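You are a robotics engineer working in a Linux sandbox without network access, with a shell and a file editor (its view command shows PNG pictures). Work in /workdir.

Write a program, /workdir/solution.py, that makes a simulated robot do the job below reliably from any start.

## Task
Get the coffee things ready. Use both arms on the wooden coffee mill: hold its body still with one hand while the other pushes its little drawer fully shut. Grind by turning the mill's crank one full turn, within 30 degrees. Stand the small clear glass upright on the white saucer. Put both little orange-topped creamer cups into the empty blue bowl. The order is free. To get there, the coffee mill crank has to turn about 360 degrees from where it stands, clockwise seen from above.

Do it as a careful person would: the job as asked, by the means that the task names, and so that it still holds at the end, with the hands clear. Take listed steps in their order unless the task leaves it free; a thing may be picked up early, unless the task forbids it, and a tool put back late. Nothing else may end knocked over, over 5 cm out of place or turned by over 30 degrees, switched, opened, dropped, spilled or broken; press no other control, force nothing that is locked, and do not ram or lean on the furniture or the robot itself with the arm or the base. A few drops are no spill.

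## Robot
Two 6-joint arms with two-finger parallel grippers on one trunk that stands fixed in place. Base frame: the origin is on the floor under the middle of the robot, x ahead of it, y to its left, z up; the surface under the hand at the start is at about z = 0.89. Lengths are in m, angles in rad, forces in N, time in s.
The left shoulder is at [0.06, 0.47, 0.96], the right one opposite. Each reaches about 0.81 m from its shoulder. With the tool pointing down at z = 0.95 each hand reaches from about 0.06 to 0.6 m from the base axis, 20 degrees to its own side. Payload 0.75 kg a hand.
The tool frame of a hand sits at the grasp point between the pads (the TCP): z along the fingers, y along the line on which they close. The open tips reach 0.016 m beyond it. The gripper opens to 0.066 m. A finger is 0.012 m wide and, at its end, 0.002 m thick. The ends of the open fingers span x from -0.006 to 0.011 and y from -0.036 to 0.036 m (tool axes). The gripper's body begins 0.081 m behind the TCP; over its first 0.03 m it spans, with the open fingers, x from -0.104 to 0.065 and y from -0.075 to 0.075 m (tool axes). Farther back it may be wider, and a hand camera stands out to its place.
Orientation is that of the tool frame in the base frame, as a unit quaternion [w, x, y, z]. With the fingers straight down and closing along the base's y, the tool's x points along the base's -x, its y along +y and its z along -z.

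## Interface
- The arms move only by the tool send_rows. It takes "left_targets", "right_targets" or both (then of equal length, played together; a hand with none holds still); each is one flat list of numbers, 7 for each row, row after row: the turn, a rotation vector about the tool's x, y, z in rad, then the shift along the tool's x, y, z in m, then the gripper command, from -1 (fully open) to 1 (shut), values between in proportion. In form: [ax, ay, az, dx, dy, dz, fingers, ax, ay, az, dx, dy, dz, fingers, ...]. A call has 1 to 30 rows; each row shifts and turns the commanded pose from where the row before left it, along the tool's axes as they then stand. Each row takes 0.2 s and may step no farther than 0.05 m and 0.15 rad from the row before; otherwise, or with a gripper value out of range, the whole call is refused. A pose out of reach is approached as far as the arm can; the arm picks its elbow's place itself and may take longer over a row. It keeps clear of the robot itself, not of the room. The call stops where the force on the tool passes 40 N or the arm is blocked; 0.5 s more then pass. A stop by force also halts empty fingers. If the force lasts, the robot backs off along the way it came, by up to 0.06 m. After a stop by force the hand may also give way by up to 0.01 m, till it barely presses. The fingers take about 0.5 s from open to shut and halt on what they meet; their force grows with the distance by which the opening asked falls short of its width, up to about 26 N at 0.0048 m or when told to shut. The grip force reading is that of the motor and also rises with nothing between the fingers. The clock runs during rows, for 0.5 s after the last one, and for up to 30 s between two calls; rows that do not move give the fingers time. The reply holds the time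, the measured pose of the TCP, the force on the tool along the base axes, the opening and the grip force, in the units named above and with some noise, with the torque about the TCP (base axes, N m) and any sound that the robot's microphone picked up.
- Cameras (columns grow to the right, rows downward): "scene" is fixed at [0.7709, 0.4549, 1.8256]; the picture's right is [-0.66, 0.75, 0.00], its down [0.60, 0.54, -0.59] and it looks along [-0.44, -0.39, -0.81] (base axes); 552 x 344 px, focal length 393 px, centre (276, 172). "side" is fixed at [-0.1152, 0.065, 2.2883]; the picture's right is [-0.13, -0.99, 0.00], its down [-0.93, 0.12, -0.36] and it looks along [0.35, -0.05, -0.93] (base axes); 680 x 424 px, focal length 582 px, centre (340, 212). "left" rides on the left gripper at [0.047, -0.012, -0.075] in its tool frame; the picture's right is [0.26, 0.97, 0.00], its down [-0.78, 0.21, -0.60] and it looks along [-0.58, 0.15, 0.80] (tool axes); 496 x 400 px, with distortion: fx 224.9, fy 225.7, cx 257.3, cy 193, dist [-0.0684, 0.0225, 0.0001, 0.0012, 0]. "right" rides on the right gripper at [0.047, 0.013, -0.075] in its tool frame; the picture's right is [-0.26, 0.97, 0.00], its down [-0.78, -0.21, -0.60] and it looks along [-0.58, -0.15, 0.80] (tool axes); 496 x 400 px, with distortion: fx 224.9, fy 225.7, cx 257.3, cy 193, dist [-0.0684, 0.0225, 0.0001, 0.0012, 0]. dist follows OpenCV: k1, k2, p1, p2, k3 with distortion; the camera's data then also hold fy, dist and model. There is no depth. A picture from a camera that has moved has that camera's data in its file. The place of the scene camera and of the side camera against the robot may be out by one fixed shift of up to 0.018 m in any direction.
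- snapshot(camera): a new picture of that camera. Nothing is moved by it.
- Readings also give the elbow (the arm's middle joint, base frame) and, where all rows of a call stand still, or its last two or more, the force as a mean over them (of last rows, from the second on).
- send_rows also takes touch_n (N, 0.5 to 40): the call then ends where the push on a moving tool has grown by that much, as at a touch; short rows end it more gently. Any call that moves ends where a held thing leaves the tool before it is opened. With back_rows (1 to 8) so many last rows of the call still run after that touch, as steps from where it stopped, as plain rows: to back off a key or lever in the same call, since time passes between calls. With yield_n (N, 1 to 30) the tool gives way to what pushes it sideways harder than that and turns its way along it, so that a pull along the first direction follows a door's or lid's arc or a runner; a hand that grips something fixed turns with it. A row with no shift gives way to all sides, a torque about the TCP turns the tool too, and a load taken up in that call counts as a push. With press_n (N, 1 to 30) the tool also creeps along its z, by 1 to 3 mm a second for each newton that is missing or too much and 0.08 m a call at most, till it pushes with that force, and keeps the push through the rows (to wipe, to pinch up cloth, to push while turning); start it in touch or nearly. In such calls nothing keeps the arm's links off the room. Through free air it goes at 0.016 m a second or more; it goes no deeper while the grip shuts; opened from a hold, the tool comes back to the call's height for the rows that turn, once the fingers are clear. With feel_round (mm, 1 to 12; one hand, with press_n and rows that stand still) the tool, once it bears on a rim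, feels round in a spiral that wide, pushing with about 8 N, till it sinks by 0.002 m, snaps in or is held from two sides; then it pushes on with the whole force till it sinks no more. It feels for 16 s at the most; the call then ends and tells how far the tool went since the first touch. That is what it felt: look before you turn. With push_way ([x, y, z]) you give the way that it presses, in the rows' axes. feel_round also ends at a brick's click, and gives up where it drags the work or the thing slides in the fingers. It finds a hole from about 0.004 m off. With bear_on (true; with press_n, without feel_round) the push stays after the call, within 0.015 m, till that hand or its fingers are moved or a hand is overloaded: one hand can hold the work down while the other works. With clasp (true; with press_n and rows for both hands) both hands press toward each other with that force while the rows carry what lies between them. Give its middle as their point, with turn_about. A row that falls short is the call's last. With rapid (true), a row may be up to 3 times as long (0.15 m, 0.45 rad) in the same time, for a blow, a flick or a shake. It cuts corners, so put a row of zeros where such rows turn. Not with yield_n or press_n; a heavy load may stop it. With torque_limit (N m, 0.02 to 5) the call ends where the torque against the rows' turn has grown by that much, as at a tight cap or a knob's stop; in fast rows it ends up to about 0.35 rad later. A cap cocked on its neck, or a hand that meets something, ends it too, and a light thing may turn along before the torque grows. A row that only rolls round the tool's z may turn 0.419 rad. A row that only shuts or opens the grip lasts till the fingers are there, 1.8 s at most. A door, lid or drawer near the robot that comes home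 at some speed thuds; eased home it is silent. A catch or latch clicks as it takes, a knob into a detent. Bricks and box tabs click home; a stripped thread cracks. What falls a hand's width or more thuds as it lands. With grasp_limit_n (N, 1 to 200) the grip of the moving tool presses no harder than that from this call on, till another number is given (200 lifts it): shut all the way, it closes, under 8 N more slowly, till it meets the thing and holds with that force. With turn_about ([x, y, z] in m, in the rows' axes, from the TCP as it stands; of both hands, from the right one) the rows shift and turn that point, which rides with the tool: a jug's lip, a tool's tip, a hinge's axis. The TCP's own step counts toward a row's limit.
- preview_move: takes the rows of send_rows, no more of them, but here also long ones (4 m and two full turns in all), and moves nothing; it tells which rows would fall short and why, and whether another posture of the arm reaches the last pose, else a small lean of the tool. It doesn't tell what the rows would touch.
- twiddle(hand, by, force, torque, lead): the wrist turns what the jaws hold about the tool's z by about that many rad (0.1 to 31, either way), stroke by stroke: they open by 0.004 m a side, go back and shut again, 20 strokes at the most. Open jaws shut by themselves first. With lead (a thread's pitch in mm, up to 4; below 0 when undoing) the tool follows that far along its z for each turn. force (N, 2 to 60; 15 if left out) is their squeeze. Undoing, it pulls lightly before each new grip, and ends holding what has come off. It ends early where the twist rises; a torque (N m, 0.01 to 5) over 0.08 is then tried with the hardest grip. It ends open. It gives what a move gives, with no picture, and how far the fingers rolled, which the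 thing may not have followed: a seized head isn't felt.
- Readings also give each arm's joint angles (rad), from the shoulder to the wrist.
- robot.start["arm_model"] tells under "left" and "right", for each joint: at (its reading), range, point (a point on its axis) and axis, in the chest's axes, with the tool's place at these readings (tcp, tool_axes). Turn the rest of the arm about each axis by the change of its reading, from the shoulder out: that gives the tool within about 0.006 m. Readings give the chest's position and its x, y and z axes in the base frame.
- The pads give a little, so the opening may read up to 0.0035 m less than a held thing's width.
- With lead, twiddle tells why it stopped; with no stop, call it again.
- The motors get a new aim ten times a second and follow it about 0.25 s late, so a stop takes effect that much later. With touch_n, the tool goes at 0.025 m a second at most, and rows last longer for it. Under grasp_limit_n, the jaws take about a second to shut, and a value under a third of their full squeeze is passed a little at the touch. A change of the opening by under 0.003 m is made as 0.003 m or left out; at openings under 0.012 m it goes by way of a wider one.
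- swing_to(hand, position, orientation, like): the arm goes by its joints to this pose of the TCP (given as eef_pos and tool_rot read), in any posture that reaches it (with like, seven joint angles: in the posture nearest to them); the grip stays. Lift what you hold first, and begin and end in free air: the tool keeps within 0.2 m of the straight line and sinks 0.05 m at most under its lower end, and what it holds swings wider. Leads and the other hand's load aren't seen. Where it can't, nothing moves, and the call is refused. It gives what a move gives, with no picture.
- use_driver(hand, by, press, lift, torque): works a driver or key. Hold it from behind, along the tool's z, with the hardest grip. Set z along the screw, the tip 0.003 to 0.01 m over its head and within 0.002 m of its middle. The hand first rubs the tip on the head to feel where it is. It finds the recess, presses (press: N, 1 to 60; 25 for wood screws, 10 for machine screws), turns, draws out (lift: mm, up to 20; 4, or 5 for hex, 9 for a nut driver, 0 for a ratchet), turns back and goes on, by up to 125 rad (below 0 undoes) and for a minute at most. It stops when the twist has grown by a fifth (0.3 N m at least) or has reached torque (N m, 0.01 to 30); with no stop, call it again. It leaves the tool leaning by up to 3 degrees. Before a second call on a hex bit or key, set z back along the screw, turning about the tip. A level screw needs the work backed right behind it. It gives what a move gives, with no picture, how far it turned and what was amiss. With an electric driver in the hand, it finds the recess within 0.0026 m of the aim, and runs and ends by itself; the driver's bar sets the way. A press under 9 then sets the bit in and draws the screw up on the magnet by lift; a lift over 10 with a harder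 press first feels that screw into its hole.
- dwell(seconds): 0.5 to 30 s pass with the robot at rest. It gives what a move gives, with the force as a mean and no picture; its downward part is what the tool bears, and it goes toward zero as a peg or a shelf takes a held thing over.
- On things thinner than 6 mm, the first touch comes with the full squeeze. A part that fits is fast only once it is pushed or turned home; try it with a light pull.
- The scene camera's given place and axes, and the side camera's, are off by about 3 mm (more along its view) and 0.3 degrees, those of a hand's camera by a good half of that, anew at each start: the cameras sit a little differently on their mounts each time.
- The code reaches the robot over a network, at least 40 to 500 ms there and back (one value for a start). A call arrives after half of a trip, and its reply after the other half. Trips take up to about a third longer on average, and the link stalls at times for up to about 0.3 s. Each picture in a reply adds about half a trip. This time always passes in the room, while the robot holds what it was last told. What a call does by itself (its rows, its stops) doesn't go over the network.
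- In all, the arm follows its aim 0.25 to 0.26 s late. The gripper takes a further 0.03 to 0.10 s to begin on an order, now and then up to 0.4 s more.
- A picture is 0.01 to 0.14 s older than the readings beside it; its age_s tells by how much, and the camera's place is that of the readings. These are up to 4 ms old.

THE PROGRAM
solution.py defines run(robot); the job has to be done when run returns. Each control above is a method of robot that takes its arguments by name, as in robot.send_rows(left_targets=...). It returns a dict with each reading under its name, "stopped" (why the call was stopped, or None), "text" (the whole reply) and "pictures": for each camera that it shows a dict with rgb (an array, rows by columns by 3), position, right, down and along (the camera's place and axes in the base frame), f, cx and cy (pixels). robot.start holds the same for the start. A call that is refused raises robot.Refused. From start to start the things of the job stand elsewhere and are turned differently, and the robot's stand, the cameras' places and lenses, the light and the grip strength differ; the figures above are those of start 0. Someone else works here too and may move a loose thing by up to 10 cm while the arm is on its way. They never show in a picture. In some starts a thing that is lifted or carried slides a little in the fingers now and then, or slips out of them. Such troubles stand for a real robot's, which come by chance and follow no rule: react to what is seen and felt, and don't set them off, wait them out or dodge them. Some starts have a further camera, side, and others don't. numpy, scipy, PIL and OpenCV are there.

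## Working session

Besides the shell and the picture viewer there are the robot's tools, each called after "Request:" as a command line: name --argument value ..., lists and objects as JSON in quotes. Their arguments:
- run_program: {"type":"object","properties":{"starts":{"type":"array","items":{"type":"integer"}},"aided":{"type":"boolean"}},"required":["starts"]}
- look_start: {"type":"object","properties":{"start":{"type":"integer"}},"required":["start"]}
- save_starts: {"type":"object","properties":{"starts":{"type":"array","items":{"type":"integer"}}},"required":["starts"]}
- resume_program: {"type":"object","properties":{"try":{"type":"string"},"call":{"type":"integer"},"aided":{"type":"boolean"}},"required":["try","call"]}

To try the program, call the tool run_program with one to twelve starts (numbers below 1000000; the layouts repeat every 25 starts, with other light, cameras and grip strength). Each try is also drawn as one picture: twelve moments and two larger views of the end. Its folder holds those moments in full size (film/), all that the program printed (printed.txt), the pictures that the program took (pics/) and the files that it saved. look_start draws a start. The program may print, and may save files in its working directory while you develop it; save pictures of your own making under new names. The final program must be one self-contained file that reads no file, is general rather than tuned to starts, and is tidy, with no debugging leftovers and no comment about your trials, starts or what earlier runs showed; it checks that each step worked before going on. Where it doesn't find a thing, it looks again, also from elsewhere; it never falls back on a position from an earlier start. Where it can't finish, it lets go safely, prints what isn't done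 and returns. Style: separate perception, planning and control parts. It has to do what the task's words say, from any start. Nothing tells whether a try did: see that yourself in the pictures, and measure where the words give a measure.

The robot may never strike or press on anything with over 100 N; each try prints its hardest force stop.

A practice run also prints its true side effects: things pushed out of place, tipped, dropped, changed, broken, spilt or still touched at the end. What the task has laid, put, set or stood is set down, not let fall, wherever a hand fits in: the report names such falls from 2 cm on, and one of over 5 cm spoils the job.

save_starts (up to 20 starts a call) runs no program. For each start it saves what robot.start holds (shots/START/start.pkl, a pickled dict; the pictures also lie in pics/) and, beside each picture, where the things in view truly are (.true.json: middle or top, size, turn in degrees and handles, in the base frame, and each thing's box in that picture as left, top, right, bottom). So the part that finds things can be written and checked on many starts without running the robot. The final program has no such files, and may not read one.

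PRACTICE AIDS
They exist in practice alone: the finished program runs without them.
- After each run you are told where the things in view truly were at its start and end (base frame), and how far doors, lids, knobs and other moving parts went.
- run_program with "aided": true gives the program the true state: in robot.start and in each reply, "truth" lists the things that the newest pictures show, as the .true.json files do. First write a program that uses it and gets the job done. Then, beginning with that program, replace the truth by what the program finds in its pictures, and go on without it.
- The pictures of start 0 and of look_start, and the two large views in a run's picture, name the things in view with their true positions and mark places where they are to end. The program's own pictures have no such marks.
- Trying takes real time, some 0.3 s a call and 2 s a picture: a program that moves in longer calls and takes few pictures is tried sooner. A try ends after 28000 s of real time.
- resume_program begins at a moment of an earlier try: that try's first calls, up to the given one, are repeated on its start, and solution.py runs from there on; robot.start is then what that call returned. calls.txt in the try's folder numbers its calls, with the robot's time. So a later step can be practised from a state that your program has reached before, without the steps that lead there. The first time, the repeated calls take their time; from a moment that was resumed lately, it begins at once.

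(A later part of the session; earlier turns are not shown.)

Request:
run_program --starts '[8,20]' --aided true

```text
start 8: the program ran to its end; ended at 186 s after 102 calls; force stops 6, the hardest at 40 N; side effects: none; picture: runs/012_start8/film.png
truly, at the start (base frame, m): hand coffee mill middle [0.45, 0.03, 0.981], turned -150.0 degrees; coffee mill drawer middle [0.416, 0.089, 0.924], slid to 0.06 (shut 0.0, open 0.08); coffee mill crank middle [0.4, 0.001, 1.103], turned to -0.0 degrees (shut 0.0, open 360.0); small glass middle [0.42, -0.229, 0.935], turned -157.0 degrees; saucer middle [0.55, -0.17, 0.902], turned -90.0 degrees; creamer cup middle [0.314, 0.359, 0.911], turned 11.0 degrees; cereal bowl middle [0.607, 0.243, 0.92], turned -152.0 degrees; creamer cup middle [0.295, 0.268, 0.911], turned -121.0 degrees; basting brush middle [0.565, -0.586, 0.897], turned 90.0 degrees
truly, at the end (base frame, m): hand coffee mill middle [0.45, 0.03, 0.981], turned -150.0 degrees; coffee mill drawer middle [0.416, 0.089, 0.924], slid to 0.06 (shut 0.0, open 0.08); coffee mill crank middle [0.4, 0.001, 1.103], turned to -0.0 degrees (shut 0.0, open 360.0); small glass middle [0.42, -0.229, 0.935], turned -157.0 degrees; saucer middle [0.55, -0.17, 0.902], turned -90.0 degrees; creamer cup middle [0.314, 0.359, 0.911], turned 11.0 degrees; cereal bowl middle [0.607, 0.243, 0.92], turned -152.0 degrees; creamer cup middle [0.295, 0.268, 0.911], turned -121.0 degrees; orange half middle [0.72, -0.54, 0.908], turned 90.0 degrees; orange half middle [0.72, -0.63, 0.908], turned 90.0 degrees; basting brush middle [0.565, -0.586, 0.897], turned 90.0 degrees; citrus press ram middle [0.97, -0.58, 1.127], slid to 0.0 (shut 0.0, open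 0.06); oil dish middle [0.565, -0.76, 0.908], turned 90.0 degrees; lever citrus press middle [0.995, -0.58, 1.05], turned -90.0 degrees; butter churn crank middle [0.99, -0.366, 1.111], turned to -0.0 degrees (shut 0.0, open 360.0); cream jug middle [0.694, -0.22, 0.955], turned -90.0 degrees
truly, parts that move: coffee mill drawer slides from 0 (shut) to 80 (open) mm: 60 at the start, 60 to 60 on the way, 60 at the end; coffee mill crank turns from 0 (shut) to 360 (open) degrees: -0 at the start, -0 to -0 on the way, -0 at the end; thermometer button slides from 0 (shut) to 4 (open) mm: -0 at the start, -0 to -0 on the way, -0 at the end; citrus press ram slides from 0 (shut) to 60 (open) mm: 0 at the start, 0 to 0 on the way, 0 at the end; butter churn crank turns from 0 (shut) to 360 (open) degrees: -0 at the start, -0 to -0 on the way, -0 at the end; butter churn lid turns from 0 (shut) to 100 (open) degrees: -0 at the start, -0 to -0 on the way, -0 at the end
left 0.96 550:26 560:27 570:29 580:32 585:33 590:33 597:35 590:24!!! 585:39 580:37 570:34 560:32 550:30
    []
left 1.12 550:24 560:27 570:28 580:31 585:32 590:34 597:34 590:39 585:36 580:35 570:32 560:30 550:28
    []
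right 1.12 550:27 560:27 570:30 580:32 585:34 590:35 597:37 590:19!! 585:38! 580:37 570:34 560:32 550:29
    []

start 20: the program ran to its end; ended at 216 s after 96 calls; force stops 0; side effects: none; picture: runs/012_start20/film.png
truly, at the start (base frame, m): hand coffee mill middle [0.45, 0.026, 0.981], turned -150.0 degrees; coffee mill drawer middle [0.416, 0.085, 0.924], slid to 0.06 (shut 0.0, open 0.08); coffee mill crank middle [0.4, -0.003, 1.103], turned to -0.0 degrees (shut 0.0, open 360.0); small glass middle [0.304, -0.195, 0.935], turned 19.0 degrees; saucer middle [0.522, -0.155, 0.902], turned -89.0 degrees; creamer cup middle [0.391, 0.321, 0.911], turned 17.0 degrees; cereal bowl middle [0.554, 0.226, 0.92], turned -72.0 degrees; creamer cup middle [0.288, 0.17, 0.911], turned -21.0 degrees; basting brush middle [0.565, -0.636, 0.897], turned 90.0 degrees
truly, at the end (base frame, m): hand coffee mill middle [0.45, 0.026, 0.981], turned -150.0 degrees; coffee mill drawer middle [0.416, 0.085, 0.924], slid to 0.06 (shut 0.0, open 0.08); coffee mill crank middle [0.4, -0.003, 1.103], turned to -0.0 degrees (shut 0.0, open 360.0); small glass middle [0.304, -0.195, 0.935], turned 19.0 degrees; saucer middle [0.522, -0.155, 0.902], turned -89.0 degrees; creamer cup middle [0.391, 0.321, 0.911], turned 17.0 degrees; cereal bowl middle [0.554, 0.226, 0.92], turned -72.0 degrees; creamer cup middle [0.288, 0.17, 0.911], turned -21.0 degrees; orange half middle [0.72, -0.59, 0.908], turned 90.0 degrees; orange half middle [0.72, -0.68, 0.908], turned 90.0 degrees; basting brush middle [0.565, -0.636, 0.897], turned 90.0 degrees; citrus press ram middle [0.97, -0.63, 1.127], slid to 0.0 (shut 0.0, open 0.06); lever citrus press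 middle [0.995, -0.63, 1.05], turned -90.0 degrees; butter churn lid middle [1.003, -0.37, 1.047], turned to -0.0 degrees (shut 0.0, open 100.0); cream jug middle [0.694, -0.224, 0.955], turned -90.0 degrees; oil dish middle [0.565, -0.81, 0.908], turned 90.0 degrees
truly, parts that move: coffee mill drawer slides from 0 (shut) to 80 (open) mm: 60 at the start, 60 to 60 on the way, 60 at the end; coffee mill crank turns from 0 (shut) to 360 (open) degrees: -0 at the start, -0 to -0 on the way, -0 at the end; thermometer button slides from 0 (shut) to 4 (open) mm: -0 at the start, -0 to -0 on the way, -0 at the end; butter churn crank turns from 0 (shut) to 360 (open) degrees: -0 at the start, -0 to -0 on the way, -0 at the end; butter churn lid turns from 0 (shut) to 100 (open) degrees: -0 at the start, -0 to -0 on the way, -0 at the end; churn paddle turns from 0 (shut) to 360 (open) degrees: -0 at the start, -0 to -0 on the way, -0 at the end; citrus press ram slides from 0 (shut) to 60 (open) mm: 0 at the start, 0 to 0 on the way, 0 at the end
left 0.96 550:23 560:26 570:27 580:30 585:31 590:31 597:33 590:39 585:36 580:36 570:32 560:30 550:28
    []
left 1.12 550:23 560:24 570:26 580:29 585:30 590:32 597:30 590:37 585:35 580:33 570:31 560:29 550:28
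    []
right 1.12 550:25 560:28 570:29 580:31 585:32 590:34 597:34 590:38 585:36 580:35 570:31 560:11 550:28
    []
```

```bash
cd /workdir && ls -la . src dev && wc -l src/*.py && cat src/a_head.py src/b_shapes.py src/c_view.py
```

```text
.:
total 84
drwxr-xr-x  9 agent agent  4096 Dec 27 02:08 .
drwxr-xr-x 22 root  root   4096 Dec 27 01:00 ..
drwxr-xr-x  2 agent agent  4096 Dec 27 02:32 __pycache__
drwxr-xr-x  2 agent agent  4096 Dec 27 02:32 dev
drwxr-xr-x  2 agent agent  4096 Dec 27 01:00 pics
drwxr-xr-x 16 agent agent  4096 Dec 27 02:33 runs
drwxr-xr-x 62 agent agent  4096 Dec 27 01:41 shots
-rw-r--r--  1 agent agent 41570 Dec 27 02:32 solution.py
drwxr-xr-x  2 agent agent  4096 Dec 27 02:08 src
drwxr-xr-x  3 agent agent  4096 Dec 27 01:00 start0

dev:
total 14136
drwxr-xr-x 2 agent agent    4096 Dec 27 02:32 .
drwxr-xr-x 9 agent agent    4096 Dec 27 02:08 ..
-rw-r--r-- 1 agent agent    3834 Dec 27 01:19 base.py
-rwxr-xr-x 1 agent agent     368 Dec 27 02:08 build.sh
-rw-r--r-- 1 agent agent     996 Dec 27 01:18 cam.py
-rw-r--r-- 1 agent agent     397 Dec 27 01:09 data.py
-rw-r--r-- 1 agent agent    1634 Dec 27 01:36 dx.pkl
-rw-r--r-- 1 agent agent    1262 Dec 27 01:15 e2.py
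-rw-r--r-- 1 agent agent    1080 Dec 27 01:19 e3.py
-rw-r--r-- 1 agent agent    1366 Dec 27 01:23 e4.py
-rw-r--r-- 1 agent agent    1082 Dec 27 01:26 e5.py
-rw-r--r-- 1 agent agent    1584 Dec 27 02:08 e6.py
-rw-r--r-- 1 agent agent    1688 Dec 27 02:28 e7.py
-rw-r--r-- 1 agent agent     996 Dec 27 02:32 e8.py
-rw-r--r-- 1 agent agent    2791 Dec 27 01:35 fit0.py
-rw-r--r-- 1 agent agent    4032 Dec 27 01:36 fit1.py
-rw-r--r-- 1 agent agent    1476 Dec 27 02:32 hook.py
-rw-r--r-- 1 agent agent  136168 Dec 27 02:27 lag.pkl
-rw-r--r-- 1 agent agent   27943 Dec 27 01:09 layouts.txt
-rw-r--r-- 1 agent agent    1452 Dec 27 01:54 lib.py
-rw-r--r-- 1 agent agent 2354253 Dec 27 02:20 m.png
-rw-r--r-- 1 agent agent 3947502 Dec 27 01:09 m1.png
-rw-r--r-- 1 agent agent 3877103 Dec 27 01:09 m2.png
-rw-r--r-- 1 agent agent 3973542 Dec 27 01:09 m3.png
-rw-r--r-- 1 agent agent     802 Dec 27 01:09 mont.py
-rw-r--r-- 1 agent agent     489 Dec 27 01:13 show.py
-rw-r--r-- 1 agent agent     555 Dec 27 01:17 showlog.py
-rw-r--r-- 1 agent agent     430 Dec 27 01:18 t1.py
-rw-r--r-- 1 agent agent     552 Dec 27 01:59 t10.py
-rw-r--r-- 1 agent agent    1108 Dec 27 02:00 t11.py
-rw-r--r-- 1 agent agent    1190 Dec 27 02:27 t12.py
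-rw-r--r-- 1 agent agent    1426 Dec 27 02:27 t13.py
-rw-r--r-- 1 agent agent    1501 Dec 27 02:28 t14.py
-rw-r--r-- 1 agent agent    2379 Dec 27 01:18 t2.py
-rw-r--r-- 1 agent agent    1434 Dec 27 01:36 t3.py
-rw-r--r-- 1 agent agent     948 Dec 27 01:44 t4.py
-rw-r--r-- 1 agent agent     933 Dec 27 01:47 t5.py
-rw-r--r-- 1 agent agent    1607 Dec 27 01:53 t6.py
-rw-r--r-- 1 agent agent     355 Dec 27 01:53 t7.py
-rw-r--r-- 1 agent agent    1058 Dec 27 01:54 t8.py
-rw-r--r-- 1 agent agent     625 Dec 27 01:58 t9.py
-rw-r--r-- 1 agent agent     837 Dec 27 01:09 zoom.py

src:
total 60
drwxr-xr-x 2 agent agent  4096 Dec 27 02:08 .
drwxr-xr-x 9 agent agent  4096 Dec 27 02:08 ..
-rw-r--r-- 1 agent agent   987 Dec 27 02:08 a_head.py
-rw-r--r-- 1 agent agent  3746 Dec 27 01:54 b_shapes.py
-rw-r--r-- 1 agent agent  5291 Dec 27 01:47 c_view.py
-rw-r--r-- 1 agent agent  8655 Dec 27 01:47 d_match.py
-rw-r--r-- 1 agent agent  3952 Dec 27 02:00 e_find.py
-rw-r--r-- 1 agent agent 10635 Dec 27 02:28 f_plan.py
-rw-r--r-- 1 agent agent  5824 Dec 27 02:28 h_control.py
   36 src/a_head.py
   97 src/b_shapes.py
  105 src/c_view.py
  173 src/d_match.py
   81 src/e_find.py
  228 src/f_plan.py
  128 src/h_control.py
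  848 total
"""Get the coffee things ready: creamer cups into the bowl, the mill's drawer shut
and its crank turned once, the glass onto the saucer.

The file has four parts: perception (where things are), planning (which poses the
hands take), control (moving the arms) and the steps of the job.
Lengths are in m, angles in rad, all in the robot's base frame unless stated.
"""
from dataclasses import dataclass, replace
from functools import cached_property, lru_cache
from itertools import product

import cv2
import numpy as np
from scipy.spatial.transform import Rotation

UP = np.array([0.0, 0.0, 1.0])
TABLE_Z = 0.89


def heading(angle):
    """The level unit vector at this angle from the base's x axis."""
    return np.array([np.cos(angle), np.sin(angle), 0.0])


def turn(rotvec):
    return cv2.Rodrigues(np.asarray(rotvec, float))[0]


def wrap(angle):
    return (angle + np.pi) % (2 * np.pi) - np.pi


def level_distance(a, b):
    return float(np.hypot(a[0] - b[0], a[1] - b[1]))


# ======================================================================================
# Perception: the shapes of the things
# ======================================================================================

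CUP_HEIGHT, CUP_RADIUS, LID_RADIUS = 0.042, 0.026, 0.0245
GLASS_HEIGHT, GLASS_RADIUS, GLASS_FOOT_RADIUS = 0.09, 0.03, 0.025
BOWL_HEIGHT, BOWL_RADIUS, BOWL_FLOOR = 0.059, 0.072, 0.009
SAUCER_HEIGHT, SAUCER_RADIUS, SAUCER_FLOOR = 0.023, 0.07, 0.008

# The mill in its own frame: x the way the drawer comes out, z up from the table.
MILL_TOP = 0.094
DRAWER_FRONT, DRAWER_MIDDLE = 0.059, 0.041
POST_X, POST_RADIUS = -0.061, 0.005
CRANK_RADIUS, KNOB_WAIST = 0.075, 0.228
KNOB_PROFILE = ((0.0053, 0.2), (0.0128, KNOB_WAIST), (0.0084, 0.2415))


@dataclass(frozen=True)
class Place:
    """Where a thing is. Only the mill has a drawer (how far out) and a crank (its heading)."""
    foot: np.ndarray
    yaw: float = 0.0
    drawer: float = 0.0
    crank: float = 0.0

    def point(self, x, y, z):
        return self.foot + turn(UP * self.yaw) @ [x, y, z]

    def knob(self):
        return self.foot + CRANK_RADIUS * heading(self.crank) + KNOB_WAIST * UP


def lathe(profile, sides=32):
    """Corners of a convex solid that is round about z; the profile holds (radius, z) pairs."""
    a = np.arange(sides) * 2 * np.pi / sides
    return np.vstack([np.column_stack([r * np.cos(a), r * np.sin(a), np.full(sides, z)])
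                      for r, z in profile])


def block(xs, ys, zs):
    return np.array([[x, y, z] for x in xs for y in ys for z in zs], float)


def along_x(corners, height):
    """A shape that was made about z, laid along x at this height."""
    return corners[:, [2, 0, 1]] + height * UP


def plate(half_width, bottom, top):
    return block((-half_width, half_width), (-half_width, half_width), (bottom, top))


def mill_parts(place):
    front = DRAWER_FRONT + place.drawer
    drawer = np.vstack([block((0, front - 0.006), (-0.0476, 0.0476), (0.0166, 0.066)),
                        block((0, front), (-0.0416, 0.0416), (0.0166, 0.066))])
    return [plate(0.07, 0, 0.0104), plate(0.06, 0.0104, 0.075), plate(0.066, 0.075, MILL_TOP),
            drawer,
            along_x(lathe(((0.011, front + 0.02), (0.0077, front + 0.026)), 12), DRAWER_MIDDLE),
            lathe(((0.0282, MILL_TOP), (0.0494, 0.1456))),
            lathe(((POST_RADIUS, MILL_TOP), (POST_RADIUS, 0.163)), 12) + [POST_X, 0, 0],
            along_x(lathe(((POST_RADIUS, POST_X + 0.01), (POST_RADIUS, -0.005)), 12), 0.1734)]


def knob_parts(place):
    return [lathe(KNOB_PROFILE, 16) + CRANK_RADIUS * heading(place.crank - place.yaw)]


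def finger_parts(opening):
    """The two fingers in the tool's frame."""
    corners = ((0.0065, 0, 0.016), (0.0065, 0.002, 0.016), (0.019, 0, -0.066),
               (0.019, 0.034, -0.066), (0.016, 0.034, -0.036))
    return [np.array([(sx * x, sy * (opening / 2 + y), z) for x, y, z in corners for sx in (-1, 1)])
            for sy in (-1, 1)]


def rigid(*parts):
    return lambda place: parts


@dataclass(frozen=True)
class Outline:
    """The common outline of some convex parts, and the material that fills it."""
    parts: object
    material: str
    margin: float


CUP = (Outline(rigid(lathe(((LID_RADIUS, CUP_HEIGHT),))), "lid", 0.005),)
BOWL = (Outline(rigid(lathe(((BOWL_RADIUS, BOWL_HEIGHT),), 64)), "blue", 0.008),)
SAUCER = (Outline(rigid(lathe(((SAUCER_RADIUS, SAUCER_HEIGHT),), 64)), "white", 0.008),)
GLASS = (Outline(rigid(lathe(((GLASS_FOOT_RADIUS, 0), (GLASS_RADIUS, GLASS_HEIGHT)))), "glass", 0.003),
         Outline(rigid(lathe(((0.021, 0.0085),))), "glass floor", 0.003))
MILL = (Outline(mill_parts, "wood", 0.005),)
KNOB = (Outline(knob_parts, "knob", 0.003),)


# ======================================================================================
# Perception: pictures
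# ======================================================================================

def ramp(value, low, high):
    """0 at low, 1 at high, whichever of the two is the greater."""
    return np.clip((value - low) / (high - low), 0, 1)


def table_grid(xs, ys, step):
    x, y = np.meshgrid(np.arange(xs[0], xs[1], step), np.arange(ys[0], ys[1], step), indexing="ij")
    return np.column_stack([x.ravel(), y.ravel(), np.full(x.size, TABLE_Z)])


class View:
    """A picture with its camera. Colours are taken relative to the table's, which takes out
    the light and the camera's cast. `tcp` is given for a camera that rides on a hand."""

    def __init__(self, picture, tcp=None, hidden=(), known_table=None):
        self.rgb = np.asarray(picture["rgb"], np.float32) + 4
        self.position = np.asarray(picture["position"], float)
        u, _, vt = np.linalg.svd(np.column_stack([picture["right"], picture["down"], picture["along"]]))
        self.axes = u @ vt
        self.focal = np.array([picture["f"], picture.get("fy", picture["f"])])
        self.centre = np.array([picture["cx"], picture["cy"]])
        self.dist = np.asarray(picture.get("dist", np.zeros(5)), float)
        self.tcp = tcp
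        self.clear = np.ones(self.rgb.shape[:2], np.float32)
        for corners in hidden:
            self.hide(corners)
        self.table = self._table_colour(known_table)
        self._maps = {}

    def project(self, points):
        """Pixels of the points; those behind or far beside the camera land outside the picture."""
        local = (points - self.position) @ self.axes
        depth = np.maximum(local[..., 2], 1e-3)
        x, y = np.clip(local[..., 0] / depth, -3, 3), np.clip(local[..., 1] / depth, -3, 3)
        if self.dist.any():
            k1, k2, p1, p2, k3 = self.dist
            r = x * x + y * y
            gain = 1 + r * (k1 + r * (k2 + r * k3))
            x, y = (x * gain + 2 * p1 * x * y + p2 * (r + 2 * x * x),
                    y * gain + p1 * (r + 2 * y * y) + 2 * p2 * x * y)
        return np.stack([x, y], -1) * self.focal + self.centre

    @staticmethod
    def sample(image, pixels):
        """The image at these pixels (rows by columns by 2); 0 outside it."""
        return cv2.remap(image, pixels.astype(np.float32), None, cv2.INTER_LINEAR)

    def hide(self, corners, margin=4):
        """Leave out the pixels that this convex solid covers."""
        share = np.linspace(0, 1, 9)[:, None, None, None]
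        points = (corners[:, None] * share + corners[None] * (1 - share)).reshape(-1, 3)
        local = (points - self.position) @ self.axes
        points = points[np.hypot(local[:, 0], local[:, 1]) < 2.2 * local[:, 2]]
        if len(points) > 2:
            hull = cv2.convexHull(self.project(points).round().astype(np.int32))
            cv2.fillConvexPoly(self.clear, hull, 0)
            cv2.polylines(self.clear, [hull], True, 0, 2 * margin)

    def _table_colour(self, known):
        spots = table_grid((0.28, 0.8), (-0.55, 0.4), 0.01)
        if self.tcp is not None:
            spots = spots[np.linalg.norm(spots - self.position, axis=1) < 0.45]
        if len(spots):
            pixels = self.project(spots)[None]
            colours = self.sample(self.rgb, pixels)[0][self.sample(self.clear, pixels)[0] > 0.99]
            red, green, blue = colours.T
            colours = colours[(green > 70) & (red > green) & (red < 1.45 * green)
                              & (blue < 0.88 * red) & (blue > 0.4 * red)]
            if len(colours) > (0 if known is None else 150):
                return np.median(colours, axis=0)
        return np.array([206, 185, 145], np.float32) if known is None else known

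    def material(self, name):
        """Two maps of a material: how like it each pixel is, and a sharp one that drops at its edge."""
        if name not in self._maps:
            shade = cv2.GaussianBlur(self.rgb, (0, 0), 0.7) / self.table
            self._maps[name] = tuple(np.ascontiguousarray(m, np.float32) for m in material_maps(name, shade))
        return self._maps[name]


def material_maps(name, shade):
    red, green, blue = shade.transpose(2, 0, 1)
    light, redness, blueness = np.log(green), np.log(red / green), np.log(blue / green)
    cool = blueness - redness
    if name == "lid":
        return ramp(redness, 0.1, 0.2) * ramp(blueness, -0.18, -0.32) * ramp(blueness, -0.95, -0.75), -blue
    if name == "blue":
        return ramp(cool, 0.3, 0.55) * ramp(light, 0.15, 0.0) * ramp(light, -1.5, -1.1), blue - red
    if name == "white":
        return ramp(cool, 0.12, 0.24) * ramp(cool, 0.7, 0.55) * ramp(light, -0.15, 0.0), blue
    if name == "wood":
        return ramp(np.log(blue), -0.4, -0.7) * ramp(cool, -0.02, -0.15), -(green + blue) / 2
    if name == "knob":
        return ramp(redness, 0.05, 0.2) * ramp(light, -0.1, -0.4), redness - 0.5 * green
    # The planks are bluer where they are lighter; glass dims them without making them browner.
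    on_table = ramp(light, -0.75, -0.55) * ramp(np.abs(redness), 0.22, 0.14) * ramp(np.abs(blueness), 0.32, 0.22)
    if name == "glass":
        return on_table, 0.7 * cool - light
    return on_table, cool
```

```bash
cd /workdir && cat src/d_match.py src/e_find.py
```

```text
# ======================================================================================
# Perception: matching shapes to pictures
# ======================================================================================

FAINT = {"glass": 0.07, "glass floor": 0.06}  # see-through materials: the step that counts in full


def outline_corners(outline, place):
    rotation = turn(UP * place.yaw)
    return [part @ rotation.T + place.foot for part in outline.parts(place)]


def trace(view, parts, spacing):
    """Points round the common outline of convex parts, some pixels apart. Each is given as two
    corners (indices into the stacked parts) and the share of the way from the one to the other."""
    local = (np.vstack(parts) - view.position) @ view.axes
    depth = np.maximum(local[:, 2], 0.01)
    flat = (local[:, :2] / depth[:, None] * view.focal).astype(np.float32)
    starts = np.cumsum([0] + [len(part) for part in parts])
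    hulls = [cv2.convexHull(flat[a:b], returnPoints=False).ravel() + a for a, b in zip(starts, starts[1:])]
    first, second, shares = [], [], []
    for hull in hulls:
        after = np.roll(hull, -1)
        lengths = np.linalg.norm(flat[after] - flat[hull], axis=1)
        ends = np.concatenate([[0], np.cumsum(lengths)])
        steps = np.arange(spacing / 2, ends[-1], spacing)
        edge = np.searchsorted(ends, steps) - 1
        a, b, share = hull[edge], after[edge], (steps - ends[edge]) / lengths[edge]
        spots = flat[a] + (flat[b] - flat[a]) * share[:, None]
        free = np.ones(len(steps), bool)
        for other in hulls:
            if other is not hull:
                way = flat[np.roll(other, -1)] - flat[other]
                outward = way[:, ::-1] * [1, -1] / (np.linalg.norm(way, axis=1)[:, None] + 1e-9)
                free &= ((spots[:, None] - flat[other]) * outward).sum(-1).max(1) > 1.5
        share = share * depth[a] / (share * depth[a] + (1 - share) * depth[b])
        first.append(a[free]), second.append(b[free]), shares.append(share[free])
    return np.concatenate(first), np.concatenate(second), np.concatenate(shares)[:, None]


def pixels_per_metre(view, point):
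    return view.focal[0] / max((point - view.position) @ view.axes[:, 2], 0.03)


def outline_pixels(view, corners, traced, shifts=0.0):
    """Pixels and outward normals of traced points."""
    first, second, share = traced
    way = corners[second] - corners[first]
    points = corners[first] + way * share + shifts
    pixels = view.project(points)
    tangent = view.project(points + way * 0.01) - pixels
    return pixels, tangent[..., ::-1] * [1, -1] / (np.linalg.norm(tangent, axis=-1, keepdims=True) + 1e-9)


def outline_scores(view, outline, place, shifts):
    """For each shift of the place: how well the picture shows the outline (up to 1), and how
    much of it is in sight."""
    parts = outline_corners(outline, place)
    corners = np.vstack(parts)
    scale = pixels_per_metre(view, corners.mean(0))
    traced = trace(view, parts, max(1.5, np.ptp(corners, axis=0).max() * scale / 16))
    if not len(traced[0]):
        return np.zeros(len(shifts)), np.zeros(len(shifts))
    pixels, normals = outline_pixels(view, corners, traced, shifts[:, None])
    step = normals * max(1.5, outline.margin * scale)
    inner, outer = pixels - step, pixels + step
    in_sight = view.sample(view.clear, inner) * view.sample(view.clear, outer)
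    likeness, sharp = view.material(outline.material)
    if outline.material in FAINT:
        in_sight *= view.sample(likeness, inner) * view.sample(likeness, outer)
        drop = (view.sample(sharp, inner) - view.sample(sharp, outer)) / FAINT[outline.material]
        evidence = np.clip(drop, -1, 1)
    else:
        evidence = view.sample(likeness, inner) * (1 - view.sample(likeness, outer))
    seen = in_sight.mean(1)
    return (evidence * in_sight).mean(1) / np.maximum(seen, 0.7), seen


def scan(view, model, place, feet):
    """How well the picture shows the model with its foot at each of these points."""
    scores = np.zeros(len(feet))
    tile = 0.08 if view.tcp is None else 0.025
    tiles = np.unique(np.floor(feet[:, :2] / tile), axis=0, return_inverse=True)[1].ravel()
    for group in np.split(np.argsort(tiles, kind="stable"), np.cumsum(np.bincount(tiles))[:-1]):
        middle = feet[group].mean(0)
        found = [outline_scores(view, outline, replace(place, foot=middle), feet[group] - middle)[0]
                 for outline in model]
        scores[group] = np.average(found, axis=0, weights=[2] + [1] * (len(found) - 1))
    return scores


def peaks(feet, scores, apart, count):
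    """The best points of a scan that lie apart from one another, as (foot, score)."""
    scores, best = scores.copy(), []
    while len(best) < count and scores.max() > 0:
        k = scores.argmax()
        best.append((feet[k], scores[k]))
        scores[np.linalg.norm(feet - feet[k], axis=1) < apart] = 0
    return best


@dataclass(frozen=True)
class Fit:
    """A model fitted to a picture. `skew` is the turn by which the hand really differs from its
    reading, `support` the share of the outline in sight that has an edge, `seen` the share in sight."""
    place: Place
    skew: np.ndarray
    support: float
    seen: float


def find_edges(view, material, pixels, normals, reach):
    """Along each normal: how far out the material's edge lies, and whether there is one."""
    offsets = np.arange(-reach - 0.75, reach + 0.8, 0.25)
    line = pixels[:, None] + offsets[:, None] * normals[:, None]
    likeness, sharp = view.material(material)
    values = view.sample(sharp, line)
    drop = values[:, :-6] - values[:, 6:]
    if material in FAINT:
        table = view.sample(likeness, line)
        drop *= table[:, :-6] * table[:, 6:]
    offsets = offsets[3:-3]
    best = np.argmax(drop * np.exp(-0.5 * (offsets / reach) ** 2), axis=1)
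    strong = drop[np.arange(len(best)), best] > 0.2 * FAINT.get(material, 0.25)
    return offsets[best], strong, view.sample(view.clear, line).min(1) > 0.99


def fit(view, model, place, spread, skew=np.zeros(3), skew_spread=0.0, reach=0.008):
    """Draws the model's outlines onto the edges of the picture. `spread` tells how far x, y, z,
    yaw, drawer and crank may be from the given place (0: fixed), `reach` how far edges are sought."""
    prior = np.concatenate([place.foot, [place.yaw, place.drawer, place.crank], skew])
    spreads = np.concatenate([spread, np.full(3, skew_spread)])
    free = np.flatnonzero(spreads)
    pivot = view.position if view.tcp is None else view.tcp

    def parts_at(state, outline):
        rotation = turn(state[6:])
        return [(part - pivot) @ rotation + pivot
                for part in outline_corners(outline, Place(state[:3], *state[3:6]))]

    state = prior.copy()
    scale = pixels_per_metre(view, np.vstack(parts_at(state, model[0])).mean(0))
    widest = float(np.clip(reach * scale, 2, 20))
    support = seen = 0.0
    for search in np.maximum(widest * np.array([1, 1, 0.6, 0.4, 0.25, 0.15, 0.1]), 1.5):
        rows, gaps, counts = [], [], np.zeros(2)
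        for outline in model:
            parts = parts_at(state, outline)
            traced = trace(view, parts, 2.0 if view.tcp is None else 3.0)
            if not len(traced[0]):
                continue
            pixels, normals = outline_pixels(view, np.vstack(parts), traced)
            gap, strong, in_sight = find_edges(view, outline.material, pixels, normals, search)
            moves = [outline_pixels(view, np.vstack(parts_at(state + 1e-5 * np.eye(9)[k], outline)), traced)[0]
                     - pixels for k in free]
            use = strong & in_sight
            rows.append((np.array(moves) * normals).sum(-1).T[use] / 1e-5)
            gaps.append(gap[use])
            counts += len(use), in_sight.sum()
        if sum(map(len, gaps)) < 8:
            return Fit(place, skew, 0.0, 0.0)
        rows, gaps = np.vstack(rows), np.concatenate(gaps)
        step = np.zeros(len(free))
        for _ in range(4):
            # Neighbouring points err alike, so all of them count as some two dozen good ones.
            weights = 100 / len(gaps) / (1 + ((gaps - rows @ step) / max(0.3 * search, 0.5)) ** 2)
            step = np.linalg.solve(rows.T @ (rows * weights[:, None]) + np.diag(spreads[free] ** -2.0),
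                                   rows.T @ (weights * gaps) + (prior - state)[free] / spreads[free] ** 2)
        state[free] += step
        support, seen = (np.abs(gaps - rows @ step) < 0.9).sum() / counts[1], counts[1] / counts[0]
    return Fit(Place(state[:3], *state[3:6]), state[6:], float(support), float(seen))


# ======================================================================================
# Perception: finding the things
# ======================================================================================

WORK_XS, WORK_YS = (0.2, 0.86), (-0.6, 0.55)


def square_about(point, half_width, step):
    return table_grid((point[0] - half_width, point[0] + half_width + step / 2),
                      (point[1] - half_width, point[1] + half_width + step / 2), step)


def wood_blobs(view, count):
    """Feet over which the picture shows dark wood, with none round about."""
    feet = table_grid(WORK_XS, WORK_YS, 0.01)
    inside = lathe(((0.045, 0.01), (0.045, 0.07), (0.02, 0.04)), 8)
    around = lathe(((0.15, 0.04),), 16)
    wood = view.material("wood")[0] * view.clear
    shares = [view.sample(wood, view.project(feet[:, None] + points)).mean(1) for points in (inside, around)]
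    return [foot for foot, score in peaks(feet, shares[0] - shares[1], 0.1, count) if score > 0.3]


def match(view, model, place, half_width, step):
    """The best shift of a place within a square about it, as (score, place)."""
    feet = square_about(place.foot, half_width, step)
    scores = scan(view, model, place, feet)
    return scores.max(), replace(place, foot=feet[scores.argmax()])


def best(scored):
    return max(scored, key=lambda entry: entry[0])


def mill_matches(view):
    """The mill fitted to the picture with its drawer out of each side in turn, as (score, place)."""
    def attempt(blob, yaw):
        return match(view, MILL, Place(blob - 0.025 * heading(yaw), wrap(yaw), 0.055), 0.05, 0.005)

    trials = [attempt(blob, yaw) + (blob,)
              for blob in wood_blobs(view, 2) for yaw in np.arange(0, 2 * np.pi, np.pi / 12)]
    if not trials:
        return []
    _, rough, blob = best(trials)
    yaw = fit(view, MILL, rough, [0.02, 0.02, 0.01, 0.2, 0.02, 0], reach=0.012).place.yaw
    fits = [fit(view, MILL, attempt(blob, yaw + k * np.pi / 2)[1], [0.01, 0.01, 0.005, 0.05, 0.005, 0], reach=0.01)
            for k in range(4)]
    return [(found.support * found.seen, found.place) for found in fits]


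def find_mill(views):
    """The place of the mill on which the pictures agree best, or None."""
    matches = [entry for view in views for entry in mill_matches(view)]
    groups = [[(score, other) for score, other in matches
               if level_distance(place.foot, other.foot) < 0.05 and abs(wrap(place.yaw - other.yaw)) < 0.3]
              for _, place in matches]
    group = max(groups, key=lambda entries: sum(score ** 4 for score, _ in entries), default=[(0, None)])
    score, place = best(group)
    if score < 0.6:
        return None
    foot = np.average([other.foot for _, other in group], axis=0, weights=[s ** 4 for s, _ in group])
    return replace(place, foot=np.append(foot[:2], TABLE_Z))


def find_round(views, model, count, taken=()):
    """The likeliest feet of a round thing as (foot, score), best first. `taken` holds
    (point, radius) for the spots where it cannot be."""
    step = 0.005
    feet = table_grid(WORK_XS, WORK_YS, step)
    maps = np.array([scan(view, model, Place(feet[0]), feet) for view in views], np.float32)
    for point, radius in taken:
        maps[:, np.linalg.norm(feet[:, :2] - point[:2], axis=1) < radius] = 0
    # The cameras disagree by a centimetre or two, so each one's scores are spread that far.
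    disc = cv2.getStructuringElement(cv2.MORPH_ELLIPSE, (9, 9))
    columns = len(np.arange(*WORK_YS, step))
    spread = np.array([cv2.dilate(scores.reshape(-1, columns), disc).ravel() for scores in maps])
    found = []
    for foot, score in peaks(feet, (spread.max(0) + spread.mean(0)) / 2, 0.06, count):
        near = np.flatnonzero(np.linalg.norm(feet - foot, axis=1) < 0.03)
        tops = maps[:, near].argmax(1)
        found.append((np.average(feet[near[tops]], axis=0, weights=maps[:, near].max(1) ** 4 + 1e-9), score))
    return found
```

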